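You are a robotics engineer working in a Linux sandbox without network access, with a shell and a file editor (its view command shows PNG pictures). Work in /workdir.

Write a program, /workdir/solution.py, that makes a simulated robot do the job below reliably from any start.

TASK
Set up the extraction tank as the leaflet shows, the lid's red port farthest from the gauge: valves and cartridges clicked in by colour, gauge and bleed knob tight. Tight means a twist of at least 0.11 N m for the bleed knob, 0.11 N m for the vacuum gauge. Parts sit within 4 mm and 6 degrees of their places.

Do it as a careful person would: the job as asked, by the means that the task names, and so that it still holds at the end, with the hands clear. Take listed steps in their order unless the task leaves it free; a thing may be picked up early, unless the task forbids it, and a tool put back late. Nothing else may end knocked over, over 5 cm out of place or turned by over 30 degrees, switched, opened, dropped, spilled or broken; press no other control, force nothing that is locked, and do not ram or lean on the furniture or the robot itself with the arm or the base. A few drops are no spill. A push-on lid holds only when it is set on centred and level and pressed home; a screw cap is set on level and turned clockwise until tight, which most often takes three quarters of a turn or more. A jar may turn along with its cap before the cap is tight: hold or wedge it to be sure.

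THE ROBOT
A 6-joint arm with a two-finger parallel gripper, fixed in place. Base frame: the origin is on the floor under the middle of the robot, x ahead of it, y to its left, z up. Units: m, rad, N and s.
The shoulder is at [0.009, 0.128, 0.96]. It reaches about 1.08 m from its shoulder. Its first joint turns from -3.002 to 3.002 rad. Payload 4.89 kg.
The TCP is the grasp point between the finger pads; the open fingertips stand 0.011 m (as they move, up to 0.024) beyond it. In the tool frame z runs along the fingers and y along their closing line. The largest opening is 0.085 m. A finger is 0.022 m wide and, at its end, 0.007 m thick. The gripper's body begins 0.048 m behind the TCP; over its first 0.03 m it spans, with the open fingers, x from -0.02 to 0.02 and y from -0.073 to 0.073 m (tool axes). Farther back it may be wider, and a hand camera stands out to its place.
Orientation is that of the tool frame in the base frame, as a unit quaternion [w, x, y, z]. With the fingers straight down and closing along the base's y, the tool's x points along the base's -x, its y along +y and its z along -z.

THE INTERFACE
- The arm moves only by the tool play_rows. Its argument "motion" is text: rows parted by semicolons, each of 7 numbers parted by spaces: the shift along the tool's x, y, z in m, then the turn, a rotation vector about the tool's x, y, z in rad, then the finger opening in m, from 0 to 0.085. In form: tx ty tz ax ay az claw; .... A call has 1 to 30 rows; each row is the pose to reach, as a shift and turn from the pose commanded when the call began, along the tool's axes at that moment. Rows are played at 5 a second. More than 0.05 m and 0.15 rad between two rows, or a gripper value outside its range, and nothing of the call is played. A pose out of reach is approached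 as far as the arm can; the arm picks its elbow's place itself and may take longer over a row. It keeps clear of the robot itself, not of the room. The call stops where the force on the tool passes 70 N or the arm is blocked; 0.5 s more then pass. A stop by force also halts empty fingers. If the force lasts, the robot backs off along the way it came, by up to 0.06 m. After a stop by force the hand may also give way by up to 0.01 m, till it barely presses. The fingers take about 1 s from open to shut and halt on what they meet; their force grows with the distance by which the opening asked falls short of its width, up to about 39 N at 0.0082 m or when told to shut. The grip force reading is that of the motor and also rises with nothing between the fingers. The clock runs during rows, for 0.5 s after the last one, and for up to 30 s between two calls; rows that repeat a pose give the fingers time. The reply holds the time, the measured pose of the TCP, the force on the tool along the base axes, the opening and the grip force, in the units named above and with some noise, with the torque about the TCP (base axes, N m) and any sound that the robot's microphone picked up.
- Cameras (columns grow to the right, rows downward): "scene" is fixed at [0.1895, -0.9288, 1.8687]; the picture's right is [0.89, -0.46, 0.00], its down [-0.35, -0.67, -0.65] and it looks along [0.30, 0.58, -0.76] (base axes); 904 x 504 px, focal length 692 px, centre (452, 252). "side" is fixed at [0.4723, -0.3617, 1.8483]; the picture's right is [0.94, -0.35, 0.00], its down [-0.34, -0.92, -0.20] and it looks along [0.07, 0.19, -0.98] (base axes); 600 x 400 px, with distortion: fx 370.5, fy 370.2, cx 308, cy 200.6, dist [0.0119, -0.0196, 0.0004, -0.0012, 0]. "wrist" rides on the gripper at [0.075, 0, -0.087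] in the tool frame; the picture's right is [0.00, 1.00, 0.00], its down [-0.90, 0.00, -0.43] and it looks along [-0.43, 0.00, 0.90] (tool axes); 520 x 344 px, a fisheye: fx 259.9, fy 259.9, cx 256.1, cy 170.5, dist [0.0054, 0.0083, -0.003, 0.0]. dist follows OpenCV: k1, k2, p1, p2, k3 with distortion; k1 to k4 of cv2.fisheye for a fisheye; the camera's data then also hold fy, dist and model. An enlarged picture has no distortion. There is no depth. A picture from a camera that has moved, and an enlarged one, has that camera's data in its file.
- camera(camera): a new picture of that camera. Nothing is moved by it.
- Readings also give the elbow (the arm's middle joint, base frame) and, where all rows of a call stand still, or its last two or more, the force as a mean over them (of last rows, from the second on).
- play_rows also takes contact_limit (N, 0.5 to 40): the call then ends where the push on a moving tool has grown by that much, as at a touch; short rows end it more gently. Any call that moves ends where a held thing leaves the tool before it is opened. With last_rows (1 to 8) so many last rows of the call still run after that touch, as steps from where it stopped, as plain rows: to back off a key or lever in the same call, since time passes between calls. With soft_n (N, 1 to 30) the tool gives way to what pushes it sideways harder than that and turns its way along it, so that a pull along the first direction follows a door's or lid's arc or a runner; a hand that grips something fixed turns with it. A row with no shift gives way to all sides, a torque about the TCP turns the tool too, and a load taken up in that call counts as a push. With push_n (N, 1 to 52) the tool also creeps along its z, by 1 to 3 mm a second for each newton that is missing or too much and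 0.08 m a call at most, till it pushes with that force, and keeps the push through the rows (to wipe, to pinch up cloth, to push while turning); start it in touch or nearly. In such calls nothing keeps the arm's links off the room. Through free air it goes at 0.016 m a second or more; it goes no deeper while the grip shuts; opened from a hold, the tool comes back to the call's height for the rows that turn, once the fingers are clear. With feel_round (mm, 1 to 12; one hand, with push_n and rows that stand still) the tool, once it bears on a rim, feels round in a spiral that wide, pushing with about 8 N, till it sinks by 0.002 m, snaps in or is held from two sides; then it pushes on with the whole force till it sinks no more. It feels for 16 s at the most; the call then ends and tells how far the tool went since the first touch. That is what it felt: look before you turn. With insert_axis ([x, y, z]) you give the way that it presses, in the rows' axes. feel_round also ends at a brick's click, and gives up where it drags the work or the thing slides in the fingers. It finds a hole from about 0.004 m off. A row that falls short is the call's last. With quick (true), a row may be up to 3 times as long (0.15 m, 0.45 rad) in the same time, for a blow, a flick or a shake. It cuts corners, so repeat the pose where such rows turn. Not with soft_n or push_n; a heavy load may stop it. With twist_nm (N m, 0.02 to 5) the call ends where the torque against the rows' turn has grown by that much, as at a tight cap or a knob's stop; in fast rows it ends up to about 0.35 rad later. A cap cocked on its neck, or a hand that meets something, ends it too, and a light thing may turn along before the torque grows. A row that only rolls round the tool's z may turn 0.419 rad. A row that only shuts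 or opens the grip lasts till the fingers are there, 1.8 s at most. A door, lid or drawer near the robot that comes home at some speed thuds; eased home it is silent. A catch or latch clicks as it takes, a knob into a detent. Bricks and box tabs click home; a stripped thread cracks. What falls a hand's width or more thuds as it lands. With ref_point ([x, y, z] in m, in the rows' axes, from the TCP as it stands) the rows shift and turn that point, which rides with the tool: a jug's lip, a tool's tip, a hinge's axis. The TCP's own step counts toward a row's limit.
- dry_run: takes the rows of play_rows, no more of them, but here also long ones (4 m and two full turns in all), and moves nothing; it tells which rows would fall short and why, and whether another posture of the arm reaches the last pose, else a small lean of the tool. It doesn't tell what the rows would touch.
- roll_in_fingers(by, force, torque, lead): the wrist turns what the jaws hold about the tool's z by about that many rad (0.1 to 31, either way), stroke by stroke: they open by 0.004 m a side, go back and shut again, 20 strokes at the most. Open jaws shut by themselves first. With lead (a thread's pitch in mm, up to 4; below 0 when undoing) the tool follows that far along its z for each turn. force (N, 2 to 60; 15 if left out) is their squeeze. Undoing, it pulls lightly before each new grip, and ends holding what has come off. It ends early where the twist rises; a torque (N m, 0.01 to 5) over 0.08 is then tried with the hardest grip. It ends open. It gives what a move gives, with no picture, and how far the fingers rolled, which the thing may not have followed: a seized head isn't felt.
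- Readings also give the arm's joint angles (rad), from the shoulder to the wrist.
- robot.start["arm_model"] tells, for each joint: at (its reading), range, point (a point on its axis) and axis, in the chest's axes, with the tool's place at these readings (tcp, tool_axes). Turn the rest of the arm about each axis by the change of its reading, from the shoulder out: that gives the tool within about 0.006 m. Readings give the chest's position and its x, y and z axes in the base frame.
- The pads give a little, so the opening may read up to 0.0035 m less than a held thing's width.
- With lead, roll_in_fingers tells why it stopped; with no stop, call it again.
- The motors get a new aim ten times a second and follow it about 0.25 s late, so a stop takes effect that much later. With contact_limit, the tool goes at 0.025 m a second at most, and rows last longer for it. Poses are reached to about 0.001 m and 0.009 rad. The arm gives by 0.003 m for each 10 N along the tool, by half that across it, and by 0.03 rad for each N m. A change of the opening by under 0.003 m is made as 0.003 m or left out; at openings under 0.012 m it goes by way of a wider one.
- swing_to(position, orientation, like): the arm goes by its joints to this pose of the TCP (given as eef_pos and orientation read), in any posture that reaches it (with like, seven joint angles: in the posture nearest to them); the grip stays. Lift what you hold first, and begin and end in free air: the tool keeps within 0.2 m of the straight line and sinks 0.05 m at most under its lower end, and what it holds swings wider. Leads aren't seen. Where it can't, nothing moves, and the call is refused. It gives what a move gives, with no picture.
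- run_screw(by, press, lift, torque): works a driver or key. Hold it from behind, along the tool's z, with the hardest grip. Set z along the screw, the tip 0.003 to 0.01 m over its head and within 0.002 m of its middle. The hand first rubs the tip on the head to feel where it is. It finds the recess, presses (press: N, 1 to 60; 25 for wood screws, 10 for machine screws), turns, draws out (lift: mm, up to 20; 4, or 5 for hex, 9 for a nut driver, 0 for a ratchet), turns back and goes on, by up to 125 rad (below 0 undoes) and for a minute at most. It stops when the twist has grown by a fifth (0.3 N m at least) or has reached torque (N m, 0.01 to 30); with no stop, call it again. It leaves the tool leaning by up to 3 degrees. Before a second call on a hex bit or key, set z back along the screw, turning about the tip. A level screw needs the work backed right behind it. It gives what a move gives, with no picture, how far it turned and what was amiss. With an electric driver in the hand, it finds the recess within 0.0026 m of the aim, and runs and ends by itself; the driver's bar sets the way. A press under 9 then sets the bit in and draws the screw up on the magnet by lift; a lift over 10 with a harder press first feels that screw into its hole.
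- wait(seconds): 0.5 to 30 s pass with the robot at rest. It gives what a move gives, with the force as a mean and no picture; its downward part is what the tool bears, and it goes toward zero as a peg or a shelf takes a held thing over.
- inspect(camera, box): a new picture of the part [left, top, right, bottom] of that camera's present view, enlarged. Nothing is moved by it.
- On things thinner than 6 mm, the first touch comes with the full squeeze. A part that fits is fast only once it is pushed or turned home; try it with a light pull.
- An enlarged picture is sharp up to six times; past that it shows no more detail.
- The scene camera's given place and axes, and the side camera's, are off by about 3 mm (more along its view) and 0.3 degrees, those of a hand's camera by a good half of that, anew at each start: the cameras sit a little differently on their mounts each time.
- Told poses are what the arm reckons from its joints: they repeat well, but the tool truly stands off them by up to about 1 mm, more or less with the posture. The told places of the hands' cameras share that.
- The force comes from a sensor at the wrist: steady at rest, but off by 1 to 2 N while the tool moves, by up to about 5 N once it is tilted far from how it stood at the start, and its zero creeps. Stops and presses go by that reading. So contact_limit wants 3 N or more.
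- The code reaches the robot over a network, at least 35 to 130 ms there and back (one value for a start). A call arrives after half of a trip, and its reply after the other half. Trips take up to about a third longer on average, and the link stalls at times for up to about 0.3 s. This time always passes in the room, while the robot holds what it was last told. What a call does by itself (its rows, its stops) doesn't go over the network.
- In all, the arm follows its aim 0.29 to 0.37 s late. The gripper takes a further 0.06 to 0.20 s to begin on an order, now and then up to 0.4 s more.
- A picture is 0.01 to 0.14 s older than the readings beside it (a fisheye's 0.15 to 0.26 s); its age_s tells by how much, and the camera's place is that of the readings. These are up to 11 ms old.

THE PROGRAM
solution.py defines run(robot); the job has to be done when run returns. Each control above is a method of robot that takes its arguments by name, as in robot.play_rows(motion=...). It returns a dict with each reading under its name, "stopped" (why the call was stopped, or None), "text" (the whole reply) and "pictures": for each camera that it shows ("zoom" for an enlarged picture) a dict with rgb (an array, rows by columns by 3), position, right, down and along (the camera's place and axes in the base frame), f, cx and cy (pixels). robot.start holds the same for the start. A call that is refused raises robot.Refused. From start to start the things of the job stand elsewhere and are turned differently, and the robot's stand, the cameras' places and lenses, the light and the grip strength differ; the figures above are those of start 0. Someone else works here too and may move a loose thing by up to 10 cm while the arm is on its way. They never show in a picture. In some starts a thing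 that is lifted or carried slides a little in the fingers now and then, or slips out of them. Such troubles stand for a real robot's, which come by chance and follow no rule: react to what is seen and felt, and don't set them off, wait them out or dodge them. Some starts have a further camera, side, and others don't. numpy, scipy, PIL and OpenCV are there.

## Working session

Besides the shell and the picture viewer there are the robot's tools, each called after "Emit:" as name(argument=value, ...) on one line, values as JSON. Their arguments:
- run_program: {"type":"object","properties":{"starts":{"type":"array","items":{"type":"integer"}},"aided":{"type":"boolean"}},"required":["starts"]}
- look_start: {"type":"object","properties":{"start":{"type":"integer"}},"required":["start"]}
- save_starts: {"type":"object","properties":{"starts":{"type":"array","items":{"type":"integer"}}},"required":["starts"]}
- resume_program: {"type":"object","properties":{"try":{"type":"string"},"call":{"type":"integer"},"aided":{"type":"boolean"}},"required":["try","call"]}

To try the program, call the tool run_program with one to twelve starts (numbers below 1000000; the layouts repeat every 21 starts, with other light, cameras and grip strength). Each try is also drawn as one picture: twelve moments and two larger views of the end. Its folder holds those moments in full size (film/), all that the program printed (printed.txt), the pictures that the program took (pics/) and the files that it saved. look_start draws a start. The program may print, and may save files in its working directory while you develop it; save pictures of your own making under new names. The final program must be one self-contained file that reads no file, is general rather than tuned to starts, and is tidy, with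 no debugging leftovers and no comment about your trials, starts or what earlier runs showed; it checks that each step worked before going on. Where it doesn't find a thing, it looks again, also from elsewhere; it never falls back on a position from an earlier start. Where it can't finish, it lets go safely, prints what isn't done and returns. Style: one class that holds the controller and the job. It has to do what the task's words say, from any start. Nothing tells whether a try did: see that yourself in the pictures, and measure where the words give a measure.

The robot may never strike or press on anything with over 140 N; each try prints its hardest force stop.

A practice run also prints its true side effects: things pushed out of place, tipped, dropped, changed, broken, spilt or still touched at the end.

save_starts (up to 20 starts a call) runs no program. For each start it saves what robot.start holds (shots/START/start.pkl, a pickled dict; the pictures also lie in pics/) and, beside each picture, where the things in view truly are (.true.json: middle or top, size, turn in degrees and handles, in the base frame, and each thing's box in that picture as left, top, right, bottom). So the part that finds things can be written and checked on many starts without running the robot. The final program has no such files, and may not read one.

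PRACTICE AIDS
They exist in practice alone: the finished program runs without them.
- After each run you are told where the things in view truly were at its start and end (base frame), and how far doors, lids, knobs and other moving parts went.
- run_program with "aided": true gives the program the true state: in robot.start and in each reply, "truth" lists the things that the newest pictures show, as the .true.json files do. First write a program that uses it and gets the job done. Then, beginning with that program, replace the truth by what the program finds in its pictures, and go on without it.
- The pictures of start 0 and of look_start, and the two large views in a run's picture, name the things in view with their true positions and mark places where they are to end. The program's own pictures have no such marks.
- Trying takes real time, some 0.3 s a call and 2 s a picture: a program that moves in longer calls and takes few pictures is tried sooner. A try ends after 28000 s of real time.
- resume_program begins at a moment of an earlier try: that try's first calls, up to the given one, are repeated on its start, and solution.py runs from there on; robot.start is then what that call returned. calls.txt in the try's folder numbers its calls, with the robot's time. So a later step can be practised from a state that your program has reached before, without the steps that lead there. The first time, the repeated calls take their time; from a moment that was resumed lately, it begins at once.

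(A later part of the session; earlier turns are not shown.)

```bash
cd /workdir && ls && ls src dev runs && wc -l src/*.py
```

```text
dev
pics
runs
shots
solution.py
src
start0
dev:
base.py
both.sh
build.py
cal0.pkl
cal1.pkl
cal10.pkl
cal14.pkl
cal15.pkl
cal17.pkl
cal2.pkl
cal3.pkl
cal5.npy
cal5.pkl
cal7.pkl
collect.py
crops.py
dbg.py
m1.py
m2.py
m3.py
m4.py
m5.py
mats.pkl
meas.py
mont.py
notes.py
poses1.pkl
t_cal.py
t_det.py
t_mat.py
t_mat2.py
t_plan.py
t_range.py
views.py
x1.py
x2.py

runs:
002_start2
003_start2
004_start0
005_start0
006_start2
007_start2
007_start6
008_start6
009_start1
009_start14
010_start0
010_start1
010_start10
010_start14
010_start15
010_start17
010_start2
010_start3
010_start5
010_start7
011_start2
012_start2

src:
a_head.py
b_vision.py
bb_grips.py
c_control.py
d_job.py
e_hand.py
  248 src/a_head.py
  356 src/b_vision.py
   90 src/bb_grips.py
  225 src/c_control.py
  146 src/d_job.py
   70 src/e_hand.py
 1135 total
```

```bash
cd /workdir && cat src/a_head.py src/bb_grips.py
```

```text
"""Sets up the extraction tank in the order of its leaflet.

Bleed knob, gauge, vial holder, vials, lid, valves, cartridges. Things are found by matching
their shapes to pictures of the hand camera, grips are planned against these shapes, and each
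step is checked by force, sound or sight before the next one begins.

A pose is a 4 x 4 matrix in the base frame. Shapes are written in millimetres; all else is in
metres, radians and newtons.
"""
import functools
import itertools
from types import SimpleNamespace as Record

import cv2
import numpy as np
from scipy.spatial.transform import Rotation

MM = 1e-3
X, Y, Z = np.eye(3)
SURFACES = ('red', 'yellow', 'green', 'blue', 'brass', 'brown', 'black', 'white', 'hole', 'mat', 'grey')
LID_PORTS = {'red': 72, 'yellow': 32, 'green': -32, 'blue': -72}
TANK_PORTS = {'bleed knob': (-26, -130, 50), 'vacuum gauge': (18, -130, 50)}
STAND_HOLES = {'bleed knob': (-45, -340, 13), 'vacuum gauge': (-45, -260, 13)}


class Trouble(Exception):
    """A step of the job did not work."""


# ---------------------------------------------------------------- geometry

def frame(position=(0, 0, 0), turn=(0, 0, 0)):
    """The pose with this position and this rotation vector or matrix."""
    pose = np.eye(4)
    pose[:3, :3] = turn if np.ndim(turn) == 2 else cv2.Rodrigues(np.array(turn, float))[0]
    pose[:3, 3] = position
    return pose


def inverse(pose):
    return frame(-pose[:3, :3].T @ pose[:3, 3], pose[:3, :3].T)


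def apply(pose, points):
    return np.asarray(points) @ pose[:3, :3].T + pose[:3, 3]


def rotation_vector(pose):
    return Rotation.from_matrix(pose[:3, :3]).as_rotvec()


def unit(vector):
    return vector / (np.linalg.norm(vector, axis=-1, keepdims=True) + 1e-12)


def raised(pose, height):
    return frame(height * Z) @ pose


def nudged(pose, step, pivot):
    """The pose after a shift step[:3] and a turn step[3:] about pivot, all in its own axes."""
    return pose @ frame(pivot + step[:3], step[3:]) @ frame(-pivot)


def lean(pose):
    """The angle between the pose's z and the vertical."""
    return np.arccos(np.clip(pose[2, 2], -1, 1))


def heading(pose):
    return np.arctan2(pose[1, 0], pose[0, 0])


def level_grid(low, high, cell):
    """Points at height zero that fill the rectangle between two corners."""
    ticks = [np.arange(first, last, cell) for first, last in zip(low, high)]
    return np.stack(np.meshgrid(*ticks, [0.0], indexing='ij'), -1)[:, :, 0]


# ---------------------------------------------------------------- shapes

def prism(colour, z, half, at=(0, 0), edges='all'):
    """An upright cylinder (half is its radius) or box (half is its half size in x and y).

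    edges tells which of its edges show: 'all', only the 'top', all but the top ('foot') or 'none'.
    """
    is_round = np.ndim(half) == 0
    half = np.broadcast_to(half, 2) * MM
    at = np.array(at) * MM
    if is_round:
        angles = np.linspace(0, 2 * np.pi, 20, endpoint=False)
        outline = np.c_[np.cos(angles), np.sin(angles)] * half
    else:
        outline = np.array([(1, 1), (-1, 1), (-1, -1), (1, -1)]) * half
    corners = np.array([(*point, level * MM) for level in z for point in outline + at])
    return Record(colour=colour, low=z[0] * MM, high=z[1] * MM, half=half, at=at,
                  radius=half[0] if is_round else 0.0, corners=corners, edges=edges)


def shape(kind, prisms, anchor=0, grip=None, flat=False, least=0.4):
    """A thing's shape.

    anchor is the prism by which it is spotted, grip the radius and the span along z of what to
    hold it by, and least the match from which on it counts as seen.
    """
    corners = np.vstack([part.corners for part in prisms])
    middle = (corners.min(0) + corners.max(0)) / 2
    return Record(kind=kind, prisms=prisms, anchor=prisms[anchor], grip=grip and np.array(grip) * MM,
                  flat=flat, least=least, corners=corners, middle=middle,
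                  size=np.linalg.norm(corners - middle, axis=1).max())


def valve_shape(colour):
    return shape('valve', [prism('white', (0, 20), 2.5), prism(colour, (20, 36), 8.35),
                           prism(None, (36, 36), 4.2, edges='top')], 1, (8.35, 20, 36))


def cartridge_shape(colour):
    return shape('cartridge', [prism('white', (0, 9), 2.1), prism('white', (9, 43), 7.85),
                               prism(colour, (43, 67), 7.85), prism('white', (67, 72.5), 7.85, edges='none'),
                               prism('white', (72.5, 74), 10)], 2, (7.85, 9, 72))


KNOB = shape('knob', [prism('brass', (0, 10), 5), prism('brass', (10, 12), 7, edges='none'),
                      prism('brass', (12, 26), 10.8)], 2, (10.8, 12, 26), least=0.3)
GAUGE = shape('gauge', [prism('brass', (0, 10), 5), prism('brass', (10, 24), 7),
                        prism('black', (24, 41.5), 21, edges='foot'), prism('white', (42, 42), 19.2, edges='top')],
              2, (21, 24, 42))
VIAL = shape('vial', [prism('brown', (0, 56), 10)], 0, (10, 0, 56), least=0.25)
HOLDER = shape('holder', [prism('white', (-22, -20), (33, 88), edges='top'),
                          prism('white', (-22, 0), (20, 92), edges='top'),
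                          *[prism('hole', (0.01, 0.01), 10.55, (0, y), edges='top') for y in LID_PORTS.values()],
                          prism('white', (0, 28), 4.5, edges='none'),
                          prism('white', (28, 44), 8, edges='none')], 3, (8, 28, 44), flat=True)
LID = shape('lid', [prism(None, (-18, -10), (35, 95), edges='none'),
                    prism('white', (-10, 0), (44, 104), edges='top'),
                    *[prism(colour, (0.01, 0.01), 12.35, (0, y), edges='top') for colour, y in LID_PORTS.items()],
                    *[prism(None, (0.02, 0.02), 4, (0, y), edges='top') for y in LID_PORTS.values()],
                    prism('black', (0, 22), 7.8, edges='none')], 2, (7.8, 0, 22), flat=True)
TANK = shape('tank', [prism('white', (0, 38), (42, 22), (0, -124), edges='top'),
                      *[prism('brass', (38, z), 10, (x, y)) for x, y, z in TANK_PORTS.values()],
                      *[prism(None, (z, z), 6.3, (x, y), edges='top') for x, y, z in TANK_PORTS.values()],
                      *[prism('glass', (0, 80), (3, 102), (x, 0), edges='none') for x in (-39, 39)],
                      *[prism('glass', (0, 80), (42, 3), (0, y), edges='none') for y in (-99, 99)]], 1, flat=True)
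MAT = shape('mat', [prism('mat', (-8, 0), (164.5, 379), (-64.5, -19), edges='none'),
                    prism('grey', (0, 23), (10, 88), (-115, 250), edges='top'),
                    prism('grey', (0, 12), (10, 88), (-125, -288), edges='top'),
                    prism('grey', (0, 13), (12.5, 52.5), (-45, -300), edges='top'),
                    prism('grey', (0, 14), (17.7, 95.7), (-195, -288), edges='top'),
                    *[prism('grey', (0, 10), (33, 6), (-22, y), edges='none') for y in (195, 295)]], flat=True)
LEAFLET = shape('leaflet', [prism('white', (0, 300), (2, 250))])
LEAFLET_PLACE = frame((0.13, -0.01, -0.008), 0.55 * Y)


def outline_distance(part, points):
    """The signed distance of points from a prism's outline, seen along z."""
    excess = np.abs(points[..., :2] - part.at) - part.half + part.radius
    outside = np.hypot(np.maximum(excess[..., 0], 0), np.maximum(excess[..., 1], 0))
    return outside + np.minimum(np.maximum(excess[..., 0], excess[..., 1]), 0) - part.radius


def prism_distance(part, points):
    """The signed distance of points from a prism."""
    across = outline_distance(part, points)
    along = np.maximum(part.low - points[..., 2], points[..., 2] - part.high)
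    return np.hypot(np.maximum(across, 0), np.maximum(along, 0)) + np.minimum(np.maximum(across, along), 0)


def hidden(prisms, points, eye):
    """Which of the points the prisms hide from the eye."""
    rays = unit(eye - points)
    rise = np.where(np.abs(rays[:, 2]) < 1e-6, 1e-6, rays[:, 2])
    covered = np.zeros(len(points), bool)
    for part in prisms:
        if part.colour == 'glass' or part.high == part.low:
            continue
        ends = (np.array([[part.low - 1e-5], [part.high + 1e-5]]) - points[:, 2]) / rise
        first, last = np.maximum(ends.min(0), 0.5 * MM), np.minimum(ends.max(0), 1.0)
        nearest = np.sum((part.at - points[:, :2]) * rays[:, :2], 1) / (np.sum(rays[:, :2] ** 2, 1) + 1e-9)
        probes = points + rays * np.array([first, last, np.clip(nearest, first, last)])[..., None]
        covered |= (first <= last) & (outline_distance(part, probes).min(0) < -0.1 * MM)
    return covered


def visible_edges(model, eye, spacing):
    """Points on the edges that a shape shows to the eye, with the edges' directions there."""
    lines = []

    def add_line(start, end):
        steps = np.linspace(0.08, 0.92, max(2, int(np.linalg.norm(end - start) / spacing)))[:, None]
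        lines.append(np.hstack([start + steps * (end - start), np.tile(unit(end - start), (len(steps), 1))]))

    for part in model.prisms:
        if part.edges == 'none':
            continue
        if not part.radius:
            for start, end in zip(part.corners[4:], np.roll(part.corners[4:], 1, 0)):
                add_line(start, end)
            continue
        angles = np.linspace(0, 2 * np.pi, max(12, int(6.3 * part.radius / spacing)), endpoint=False)
        ring = np.c_[np.cos(angles), np.sin(angles), 0 * angles]
        for level in {'all': (part.low, part.high), 'top': (part.high,), 'foot': (part.low,)}[part.edges]:
            if part.high > part.low or eye[2] > level:
                lines.append(np.hstack([ring * part.radius + (*part.at, level), np.cross(Z, ring)]))
        offset = np.r_[eye[:2] - part.at, 0]
        ratio = part.radius / (np.linalg.norm(offset) + 1e-9)
        if part.edges != 'top' and ratio < 0.7:
            for side in (-1, 1):
                out = part.radius * (ratio * unit(offset) + side * np.sqrt(1 - ratio ** 2) * np.cross(Z, unit(offset)))
                add_line(out + (*part.at, part.low), out + (*part.at, part.high))
    edges = np.vstack(lines)
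    return edges[~hidden(model.prisms, edges[:, :3], eye)]


# ---------------------------------------------------------------- the hand

def fingertip(opening):
    """How far the fingertips stand beyond the TCP."""
    return np.sqrt(0.0571 ** 2 - (opening / 2 - 0.005) ** 2) - 0.0329


def finger_boxes(opening):
    """Opposite corners, in the tool frame, of boxes round the pads and links of both fingers."""
    half, tip = opening / 2, fingertip(opening)
    boxes = [((-0.011, half, tip - 0.038), (0.011, half + 0.007, tip)),
             ((-0.008, half + 0.007, tip - 0.038), (0.008, half + 0.013, tip - 0.006)),
             ((-0.015, half + 0.002, tip - 0.06), (0.015, half + 0.031, tip - 0.036)),
             ((-0.02, 0, -0.1), (0.02, max(0.056, half + 0.031), tip - 0.058))]
    return [np.array(box) * (1, side, 1) for box in boxes for side in (1, -1)]


def box_points(box, spacing):
    """Points on the faces of a box."""
    ticks = [np.linspace(a, b, 2 + int(abs(b - a) / spacing)) for a, b in box.T]
    grid = np.array(list(itertools.product(*ticks)))
    return grid[np.isclose(grid[:, None], box).any((1, 2))]


@functools.lru_cache(None)
def hand_points(opening):
    """Points in the tool frame on the ends of the fingers, and on the rest of the hand and its camera."""
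    boxes = finger_boxes(opening) + [np.array([(0.04, -0.016, -0.125), (0.1, 0.016, -0.08)]),
                                     np.array([(-0.06, -0.02, -0.12), (-0.03, 0.02, -0.078)])]
    barrel = [(0.04 * np.cos(angle), 0.04 * np.sin(angle), z)
              for angle in np.arange(0, 6.28, 0.35) for z in np.arange(-0.2, -0.07, 0.012)]
    return (np.vstack([box_points(box, 0.004) for box in boxes[:4]]),
            np.vstack([box_points(box, 0.012) for box in boxes[4:]] + [barrel]))


# ---------------------------------------------------------------- grips

RELIEF_CORNER = np.array([-0.45, -0.8])
FINGER_MARGINS = (1, 2, 3, 5)


def relief(mat, obstacles):
    """Maps, in cells of 1 mm, of how high things stand on the bench, widened by various margins.

    The bench's ends, its back and the leaflet count as walls.
    """
    cells = level_grid(RELIEF_CORNER, -RELIEF_CORNER, MM)
    leaflet = np.where(np.abs(cells[..., 1]) < 0.26, (cells[..., 0] - 0.115) * 1.7, -1)
    heights = np.maximum(np.minimum(leaflet, 0.27), -0.008).astype(np.float32)
    heights[(cells[..., 0] > 0.36) | (np.abs(cells[..., 1] + 0.01) > 0.63) & (cells[..., 0] > -0.35)] = 1
    slices = []
    for model, pose in [(MAT, mat)] + obstacles:
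        local = inverse(mat) @ pose
        for part in model.prisms:
            bottom, top = np.split(apply(local, part.corners), 2)
            count = int((part.high - part.low) * np.sin(lean(local)) / 0.005) + 1
            rings = np.linspace(bottom, top, count + 1)
            slices += [np.vstack(pair) for pair in zip(rings, rings[1:])]
    for points in sorted(slices, key=lambda points: points[:, 2].max()):
        fill_hull(heights, (points[:, :2] - RELIEF_CORNER)[:, ::-1] / MM, points[:, 2].max())
    widened = {margin: cv2.dilate(heights, cv2.getStructuringElement(cv2.MORPH_ELLIPSE, (2 * margin + 1,) * 2))
               for margin in (*FINGER_MARGINS, 8)}
    widened[55] = cv2.dilate(heights, np.ones((111, 111), np.uint8))
    return Record(origin=inverse(mat), heights=widened)


def headroom(ground, points, margin):
    """How high the points are above all that stands within a margin, in mm, of them."""
    local = apply(ground.origin, points)
    heights = ground.heights[margin]
    cells = np.clip(np.rint((local[..., :2] - RELIEF_CORNER) / MM).astype(int), 0, np.array(heights.shape) - 1)
    return local[..., 2] - heights[cells[..., 0], cells[..., 1]]


def across_grips(model):
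    """Ways to hold a thing with the fingers closing across its axis.

    Each has the tool's pose in the thing's frame, the angle between tool and axis, and a
    measure of how firmly it holds.
    """
    radius, low, high = model.grip
    tip = fingertip(2 * radius)
    axis = np.arange(low + 0.5 * MM, high, MM)[:, None] * Z
    fingers = np.vstack(hand_points(2 * radius + MM))
    widest = 45 if model.flat else 135 if model.kind in ('knob', 'gauge', 'valve') else 90
    angles = [sign * angle for angle in (15, 30, 37.5, 45, 52.5, 60, 75, 90, 120, 135) for sign in (1, -1)]
    grips = []
    for angle in np.radians([0] + [angle for angle in angles if abs(angle) <= widest]):
        corner = np.array([-0.011 * np.sign(np.tan(angle + 1e-6)), 0, tip])
        depths = [11] if angle == 0 else [8, 11] if abs(angle) < 0.3 else [5, 6, 7, 8.5, 11]
        for depth, station in itertools.product(np.array(depths) * MM, np.arange(low, high + 0.012, (high - low) / 8)):
            tool = frame((np.sign(angle + 1e-6) * depth, 0, station + MM), (np.pi - angle) * Y) @ frame(-corner)
            local = apply(inverse(tool), axis)
            held = axis[(np.abs(local[:, 0]) < 0.011) & (np.abs(local[:, 2] - tip + 0.0185) < 0.0185), 2]
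            points = apply(tool, fingers)
            if len(held) >= 7 and min(prism_distance(part, points).min() for part in model.prisms) > 0:
                firmness = 3 * min(len(held), 14) / 14 + 2 * min(depth / 0.007, 1)
                grips.append(Record(tool=tool, angle=angle, width=2 * radius, firmness=firmness,
                                    foot=points[:, 2].min(), middle=held.mean()))
    return grips


def endwise_grips(model):
    """Ways to hold a thing by its two ends, for when its sides can't be reached."""
    length = model.corners[:, 2].max()
    turn = frame(turn=np.pi / 2 * X) @ frame(turn=-np.pi / 2 * Y)
    return [Record(tool=frame((0, 0, length / 2), flip * Y) @ turn @ frame((offset, 0, depth - fingertip(length))),
                   angle=None, width=length, firmness=1.5 - 150 * abs(offset) + 200 * depth)
            for flip in (0, np.pi) for offset in (-0.006, -0.003, 0, 0.003, 0.006) for depth in (0.004, 0.006)]


def spun(pose, count):
    """A round thing's pose turned about its axis in equal steps, the first with its y level."""
    level = np.arctan2(-pose[2, 1], -pose[2, 0]) if not is_standing(pose) else 0.0
    return [pose @ frame(turn=(level + angle) * Z) for angle in np.linspace(0, 2 * np.pi, count, endpoint=False)]


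def centred(in_hand, grip):
    """A thing's pose in the tool frame once the closing fingers have squared it up."""
    if grip.angle is None:
        return in_hand
    axis, pivot = in_hand[:3, 2], apply(in_hand, grip.middle * Z)
    return frame(pivot * (1, 0, 1), np.cross(axis, unit(axis * (1, 0, 1)))) @ frame(-pivot) @ in_hand
```

```bash
cd /workdir && cat src/b_vision.py
```

```text
# ---------------------------------------------------------------- pictures

def ramp(values, low, high):
    return np.clip((values - low) / (high - low), 0, 1)


def surface_maps(rgb, pixel):
    """For each of SURFACES, how much each pixel looks like it, from -1 to 1; pixel is a pixel's size."""
    hue, saturation, value = cv2.split(cv2.cvtColor(cv2.GaussianBlur(rgb, (0, 0), 0.6), cv2.COLOR_RGB2HSV))

    def tint(middle, spread, least):
        off = np.abs((hue - middle + 180) % 360 - 180)
        return ramp(off, spread + 3, spread - 3) * ramp(saturation, least - 0.1, least + 0.1) * ramp(value, 0.06, 0.14)

    reach = int(0.03 / pixel) | 1
    around = cv2.morphologyEx(value, cv2.MORPH_CLOSE, np.ones((reach, reach), np.uint8))
    pale = ramp(saturation, 0.26, 0.14)
    maps = dict(red=tint(357, 14, 0.45), yellow=tint(54, 13, 0.45), green=tint(125, 32, 0.4),
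                blue=tint(225, 17, 0.5), brass=tint(58, 28, 0.38), brown=0.35 + 0.65 * tint(19, 13, 0.35),
                black=ramp(value, 0.42, 0.26) * ramp(saturation * value, 0.085, 0.05),
                white=pale * ramp(value, 0.35, 0.55), mat=tint(186, 20, 0.25),
                hole=ramp(value / (around + 0.01), 0.9, 0.75) * ramp(saturation, 0.45, 0.3),
                grey=ramp(saturation, 0.33, 0.2))
    return np.array([2 * maps[name] - 1 for name in SURFACES], np.float32)


def make_view(picture, distance):
    """A picture without distortion, made ready for matching things about that far away."""
    rgb = picture['rgb'].astype(np.float32) / 255
    camera = frame(picture['position'], np.array([picture['right'], picture['down'], picture['along']]).T)
    return Record(rgb=rgb, told=camera, camera=camera, f=picture['f'], pixel=distance / picture['f'],
                  centre=np.array([picture['cx'], picture['cy']]) - 0.5, clear=np.ones(rgb.shape[:2], np.uint8),
                  lab=cv2.GaussianBlur(cv2.cvtColor(rgb, cv2.COLOR_RGB2Lab), (0, 0), 0.8),
                  maps=surface_maps(rgb, distance / picture['f']))


def project(view, points):
    local = (points - view.camera[:3, 3]) @ view.camera[:3, :3]
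    return view.centre + view.f * local[..., :2] / np.maximum(local[..., 2:], 0.01)


def sample(image, pixels):
    """The image's values at a two-dimensional array of pixel positions; zero outside it."""
    return cv2.remap(image, pixels.astype(np.float32), None, cv2.INTER_LINEAR)


def fill_hull(image, pixels, value):
    cv2.fillConvexPoly(image, cv2.convexHull(np.clip(pixels * 16, -1e5, 1e5).astype(np.int32)), value, shift=4)


def blank(view, mask, model, pose):
    """Clears the pixels of a thing in a mask."""
    for part in model.prisms:
        if part.colour != 'glass':
            fill_hull(mask, project(view, apply(pose, part.corners)), 0)


def share_in_view(view, model, pose):
    return sample(view.clear, project(view, apply(pose, model.corners))[None]).mean()


def colour_match(model, pose, views):
    """The area over which the views agree with the shape's colours less that where they don't,
    and that as a share of all that is seen of it. White counts less, as many things are white."""
    agreed = seen = 0.0
    for view in views:
        pixels = project(view, apply(pose, model.corners))
        low = np.maximum(pixels.min(0), 0).astype(int)
        high = np.minimum(pixels.max(0) + 2, view.clear.shape[::-1]).astype(int)
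        if (high <= low).any():
            continue
        window = np.s_[low[1]:high[1], low[0]:high[0]]
        eye = (view.camera[:3, 3] - pose[:3, 3]) @ pose[:3, 2]
        outlines = np.split(pixels - low, np.cumsum([len(part.corners) for part in model.prisms])[:-1])
        labels = np.zeros((high - low)[::-1], np.uint8)
        for part, outline in sorted(zip(model.prisms, outlines),
                                    key=lambda pair: -max(pair[0].low - eye, eye - pair[0].high)):
            if part.colour != 'glass' and (part.high > part.low or eye > part.high):
                fill_hull(labels, outline, SURFACES.index(part.colour) + 1 if part.colour else 0)
        labels *= view.unclaimed[window]
        area = (np.linalg.norm(apply(pose, model.middle) - view.camera[:3, 3]) / view.f) ** 2
        for colour in {part.colour for part in model.prisms} & set(SURFACES):
            index = SURFACES.index(colour)
            values = view.maps[index][window][labels == index + 1]
            weight = area * (1.0 if colour != 'white' else 0.7 if model.kind == 'gauge' else 0.25)
            agreed += weight * values.sum()
            seen += weight * len(values)
    return agreed, agreed / (seen + 1e-9)


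def climb(model, pose, views, steps, rounds=3):
    """Moves a pose to where the shape's colours match best, by ever smaller steps along its own axes."""
    pivot = model.middle if model.flat else anchor_point(model)
    best = colour_match(model, pose, views)[0]
    moves = [move for move in np.diag(steps) if move.any()]
    for scale in 0.5 ** np.arange(rounds):
        for _ in range(12):
            before = best
            for move in moves:
                for sign in (scale, -scale):
                    trial = nudged(pose, sign * move, pivot)
                    score = colour_match(model, trial, views)[0]
                    if score > best:
                        best, pose = score, trial
                        break
            if best == before:
                break
    return pose


def anchor_point(model):
    return np.r_[model.anchor.at, (model.anchor.low + model.anchor.high) / 2]


def measure_edges(model, pose, view, reach):
    """Looks for the shape's edges within reach of where the pose puts them.

    Gives the edge points, the edges' normals in the picture, how far along these the edges
    were found in pixels, and how distinct they were.
    """
    eye = apply(inverse(pose), view.camera[:3, 3])
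    pixel = np.linalg.norm(eye - model.middle) / view.f
    edges = visible_edges(model, eye, max(0.8 * MM, 4 * pixel))
    points = apply(pose, edges[:, :3])
    pixels = project(view, points)
    usable = sample(view.inner, pixels[None])[0] > 0
    points, pixels, edges = points[usable], pixels[usable], edges[usable]
    if not len(points):
        return points, pixels, np.zeros(0), np.zeros(0)
    along = unit(project(view, points + 1e-4 * edges[:, 3:] @ pose[:3, :3].T) - pixels)
    normals = np.c_[-along[:, 1], along[:, 0]]
    span = max(2.0, reach / pixel)
    offsets = np.arange(-np.ceil(span) - 1, np.ceil(span) + 1.1, 0.5)
    lines = pixels[:, None] + normals[:, None] * offsets[:, None]
    profile = sum(sample(view.lab, lines + shift * along[:, None]) for shift in (-1.5, 0, 1.5)) / 3
    slope = np.linalg.norm((profile[:, 2:] - profile[:, :-2]) * (0.7, 1, 1), axis=2)
    left, middle, right = slope[:, :-2], slope[:, 1:-1], slope[:, 2:]
    peaks = np.sqrt(middle) * (middle >= left) * (middle >= right) * np.exp(-(offsets[2:-2] / span) ** 2)
    best = np.arange(len(points)), peaks.argmax(1)
    fine = (right - left)[best] / (4 * np.maximum((2 * middle - left - right)[best], 1e-6))
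    strength = ramp(middle[best], 0.6, 3.0) * (peaks[best] > 0)
    return points, normals, offsets[2:-2][best[1]] + np.clip(fine, -0.5, 0.5), strength


def edge_equations(model, pose, view, reach):
    """Weighted linear equations for a nudge of the pose (6 columns) and of the camera (6 more),
    scaled to the error that an edge may well have."""
    points, normals, offsets, strength = measure_edges(model, pose, view, reach)
    local = apply(inverse(view.camera), points)
    gradient = view.f / local[:, 2:] * np.c_[normals, -np.sum(normals * local[:, :2], 1) / local[:, 2]]
    own = gradient @ view.camera[:3, :3].T @ pose[:3, :3]
    arm = apply(inverse(pose), points) - model.middle
    matrix = np.hstack([own, np.cross(arm, own), -gradient, -np.cross(local, gradient)])
    error = np.maximum(0.7, 0.4 * reach * view.f / local[:, 2])
    return matrix / error[:, None], offsets / error, strength * min(0.5, 100 / (len(points) + 1))


def robust_step(matrix, offsets, strength, drift, spread):
    """Solves edge equations, distrusting large offsets, with the total drift kept within spread."""
    step = np.zeros(len(spread))
    for width in (3, 2, 1, 1):
        weights = strength / (1 + ((offsets - matrix @ step) / width) ** 2) ** 2
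        step = np.linalg.solve(matrix.T @ (matrix * weights[:, None]) + np.diag(spread ** -2.0),
                               matrix.T @ (weights * offsets) - drift / spread ** 2)
    return step


def fit_edges(model, pose, views, spread, reaches=(2.0, 1.2, 0.8, 0.5, 0.4)):
    """Fits a pose to the edges in the views; spread is how far it may be off along and about its axes."""
    drift = np.zeros(6)
    for reach in reaches:
        matrix, offsets, strength = map(np.concatenate, zip(*[
            edge_equations(model, pose, view, reach * MM) for view in views]))
        step = robust_step(matrix[:, :6], offsets, strength, drift, np.array(spread))
        pose, drift = nudged(pose, step, model.middle), drift + step
    return pose


def fit_camera(things, views, correction, reaches):
    """Fits the poses of level things and the hand camera's place on its mount together.

    Gives the new correction of the camera's told place, and sets the views' cameras by it.
    """
    spread = np.r_[np.tile([0.005, 0.005, 0.005, 1e-4, 1e-4, 0.05], len(things)), [0.002] * 3, [0.003] * 3]
    for reach in reaches:
        for view in views:
            view.camera = view.told @ correction
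        rows = []
        for (index, thing), view in itertools.product(enumerate(things), views):
            matrix, offsets, strength = edge_equations(thing.model, thing.pose, view, reach * MM)
            own = np.kron(np.eye(len(things))[index], matrix[:, :6])
            rows.append((np.hstack([own, matrix[:, 6:]]), offsets, strength))
        drift = np.r_[np.zeros(6 * len(things)), correction[:3, 3], rotation_vector(correction)]
        steps = robust_step(*map(np.concatenate, zip(*rows)), drift, spread).reshape(-1, 6)
        for thing, step in zip(things, steps):
            thing.pose = nudged(thing.pose, step, thing.model.middle)
        correction = correction @ frame(steps[-1, :3], steps[-1, 3:])
    return correction


def edge_match(model, pose, views):
    """The share of the shape's visible edges that the views show."""
    found = []
    for view in views:
        _, _, offsets, strength = measure_edges(model, pose, view, 0.5 * MM)
        found.append(strength * (np.abs(offsets) < max(0.9, 0.35 * MM / view.pixel)))
    found = np.concatenate(found)
    return found.mean() if len(found) else 0.0


def spots(model, views, region, count):
    """The places where the views best agree on a patch of the colour and size of the shape's anchor.

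    region is the mat's pose and two opposite corners of a rectangle in its plane.
    """
    origin, low, high = region
    cell = 2.5 * MM
    levels = np.arange(0.008, 0.035, 0.005) if model.flat else np.arange(0, 0.066, 0.006)
    grid = level_grid(low, high, cell)
    radii = np.hypot(*np.mgrid[-12:13, -12:13]) * cell / model.anchor.radius
    is_ring = model.kind == 'gauge'
    kernel = np.exp(-((radii - 0.85) / 0.15) ** 2 if is_ring else -2 * radii ** 2)
    images = []
    for view in views:
        image = np.maximum(view.maps[SURFACES.index(model.anchor.colour)], 0) * view.unclaimed
        image = cv2.blur(cv2.dilate(image, np.ones((5, 5))) if is_ring else image, (3, 3))
        images.append(np.dstack([image, view.unclaimed.astype(np.float32)]))
    volume = []
    for level in levels:
        points = apply(origin, grid + level * Z)
        seen = sum(sample(image, project(view, points)) for view, image in zip(views, images))
        volume.append(cv2.filter2D(seen[..., 0] / np.maximum(seen[..., 1] + 0.2, 2), -1, kernel / kernel.sum()))
    volume = np.array(volume)
    places = []
    while len(places) < count and volume.max() > 0.12:
        k, i, j = np.unravel_index(volume.argmax(), volume.shape)
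        places.append(apply(origin, grid[i, j] + levels[k] * Z))
        volume[:, np.linalg.norm(grid - grid[i, j], axis=2) < 1.2 * model.anchor.radius + 6 * MM] = 0
    return places


def guesses_at(model, place):
    """The poses, coarsely, in which a thing may be when its anchor was spotted at a place."""
    if model.flat:
        return [frame(place, angle * Z) @ frame(-anchor_point(model)) for angle in np.radians(np.arange(0, 360, 7.5))]
    turns = [frame(turn=angle * Z) @ frame(turn=tip * Y)
             for tip, step in ((np.pi / 2, 22.5), (np.pi / 4, 45)) for angle in np.radians(np.arange(0, 360, step))]
    poses = [frame(place) @ turn @ frame(-anchor_point(model)) for turn in turns + [frame(), frame(turn=np.pi * Y)]]
    return poses + [raised(pose, share * (model.anchor.low - model.anchor.high))
                    for pose in poses[-2:] for share in (0.25, 0.5)]


def is_standing(pose):
    return abs(pose[2, 2]) > np.cos(0.35)


def stood_up(model, pose):
    """A round thing's pose with its axis set exactly vertical."""
    turn = frame(turn=np.pi * Y * (pose[2, 2] < 0))
    return frame(apply(pose, anchor_point(model))) @ turn @ frame(-anchor_point(model))


def best_views(model, pose, views, count=4):
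    """The views that show a thing from nearest by."""
    showing = [view for view in views if share_in_view(view, model, pose) > 0.6]
    return sorted(showing, key=lambda view: np.linalg.norm(view.camera[:3, 3] - pose[:3, 3]))[:count]


def match(model, pose, views):
    """How well the views show a shape at a pose, from 0 to 1."""
    return (max(colour_match(model, pose, views)[1], 0) + edge_match(model, pose, views)) / 2


def settle(model, pose, views):
    """Fits a roughly known pose of a thing at rest to the views; gives it with how well it matches."""
    if model.flat:
        pose = climb(model, pose, views, [3 * MM, 3 * MM, 4 * MM, 0, 0, 0.04])
        tilt = 1e-4 if model.kind == 'tank' else 0.1
        spread = [0.01, 0.01, 0.01, tilt, tilt, 0.1]
        pose = fit_edges(model, pose, views, spread, (5, 4, 3, 3, 2, 2))
    else:
        if not is_standing(pose):
            pose = climb(model, pose, views, [2.5 * MM, 2.5 * MM, 2.5 * MM, 0.16, 0.16, 0])
        tilt = 1e-4 if is_standing(pose) else 0.2
        if is_standing(pose):
            pose = climb(model, stood_up(model, pose), views, [2.5 * MM, 2.5 * MM, 4 * MM, 0, 0, 0])
        spread = [0.003, 0.003, 0.003, tilt, tilt, 1e-4]
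        pose = fit_edges(model, pose, views, spread, (3, 2.5))
    pose = fit_edges(model, pose, views, spread)
    return pose, match(model, pose, views)


def oddness(model, pose, mat):
    """How much a pose speaks against itself: upside down, floating, or sunk into the bench or a stand."""
    local = inverse(mat) @ pose
    foot = apply(local, model.corners)[:, 2].min()
    body = apply(local, model.anchor.corners)
    sunk = 0 if is_standing(pose) else min(prism_distance(stand, body).min() for stand in MAT.prisms[1:])
    return (0.12 * (pose[2, 2] < -0.94) + 0.2 * ramp(sunk, -0.002, -0.006)
            + 0.3 * (ramp(foot, -0.011, -0.03) + ramp(foot, 0.016, 0.04)))


def search(model, views, region):
    """The pose at which a shape best matches the views within a region of the bench, and how well it does."""
    guesses = []
    for place in spots(model, views, region, {'holder': 20, 'gauge': 12}.get(model.kind, 7)):
        near = sorted(views, key=lambda view: np.linalg.norm(view.camera[:3, 3] - place))
        near = [view for view in near if sample(view.clear, project(view, place)[None, None])[0, 0]][:4]
        scored = sorted(((colour_match(model, pose, near)[0] / max(len(near), 2), pose)
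                         for pose in guesses_at(model, place)), key=lambda pair: -pair[0])
        guesses += scored[:1] + [pair for pair in scored if pair[1][2, 2] > 0.99 and pair is not scored[0]][:1]

    def judged(pose):
        if len(near := best_views(model, pose, views)) < 2:
            return None, 0.0
        pose, quality = settle(model, pose, near)
        return pose, quality - oddness(model, pose, region[0])

    guesses = sorted(guesses, key=lambda pair: -pair[0])[:24 if model.kind == 'gauge' else 7]
    results = [judged(pose) for _, pose in guesses]
    pose, quality = max([(None, 0.0)] + results, key=lambda pair: pair[1])
    if pose is None or model.flat:
        return pose, quality
    turns = [np.pi * X] if is_standing(pose) else [pose[2, :3] * quarter * np.pi / 2 for quarter in (1, 2, 3)]
    results = [judged(nudged(pose, np.r_[0, 0, 0, turn], anchor_point(model))) for turn in turns]
    return max([(pose, quality)] + results, key=lambda pair: pair[1])


def overlap(first, first_pose, second, second_pose):
    """Whether two shapes would stand in one another."""
    def inside(model, pose, point):
        return min(prism_distance(part, apply(inverse(pose), point)) for part in model.prisms) < 3 * MM

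    return (inside(first, first_pose, apply(second_pose, anchor_point(second)))
            or inside(second, second_pose, apply(first_pose, anchor_point(first))))


def identify(things, views, region):
    """Searches the views for things, the most distinct first, each claiming its pixels."""
    found = {}
    while things:
        distinct = [thing for thing in things if found.get(id(thing.model), (None, 0))[1] > 0.65]
        for thing in distinct or things:
            if id(thing.model) not in found:
                found[id(thing.model)] = search(thing.model, views, region)
        thing = max(distinct or things, key=lambda thing: found[id(thing.model)][1] - thing.model.least)
        pose, quality = found.pop(id(thing.model))
        if quality < thing.model.least:
            return
        thing.pose, thing.quality = pose, quality
        for view in views:
            blank(view, view.unclaimed, thing.model, pose)
        things = [other for other in things if other is not thing]
        found = {id(other.model): rival for other in things if (rival := found.get(id(other.model)))
                 and rival[1] > 0.65 and not overlap(thing.model, pose, other.model, rival[0])}
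```

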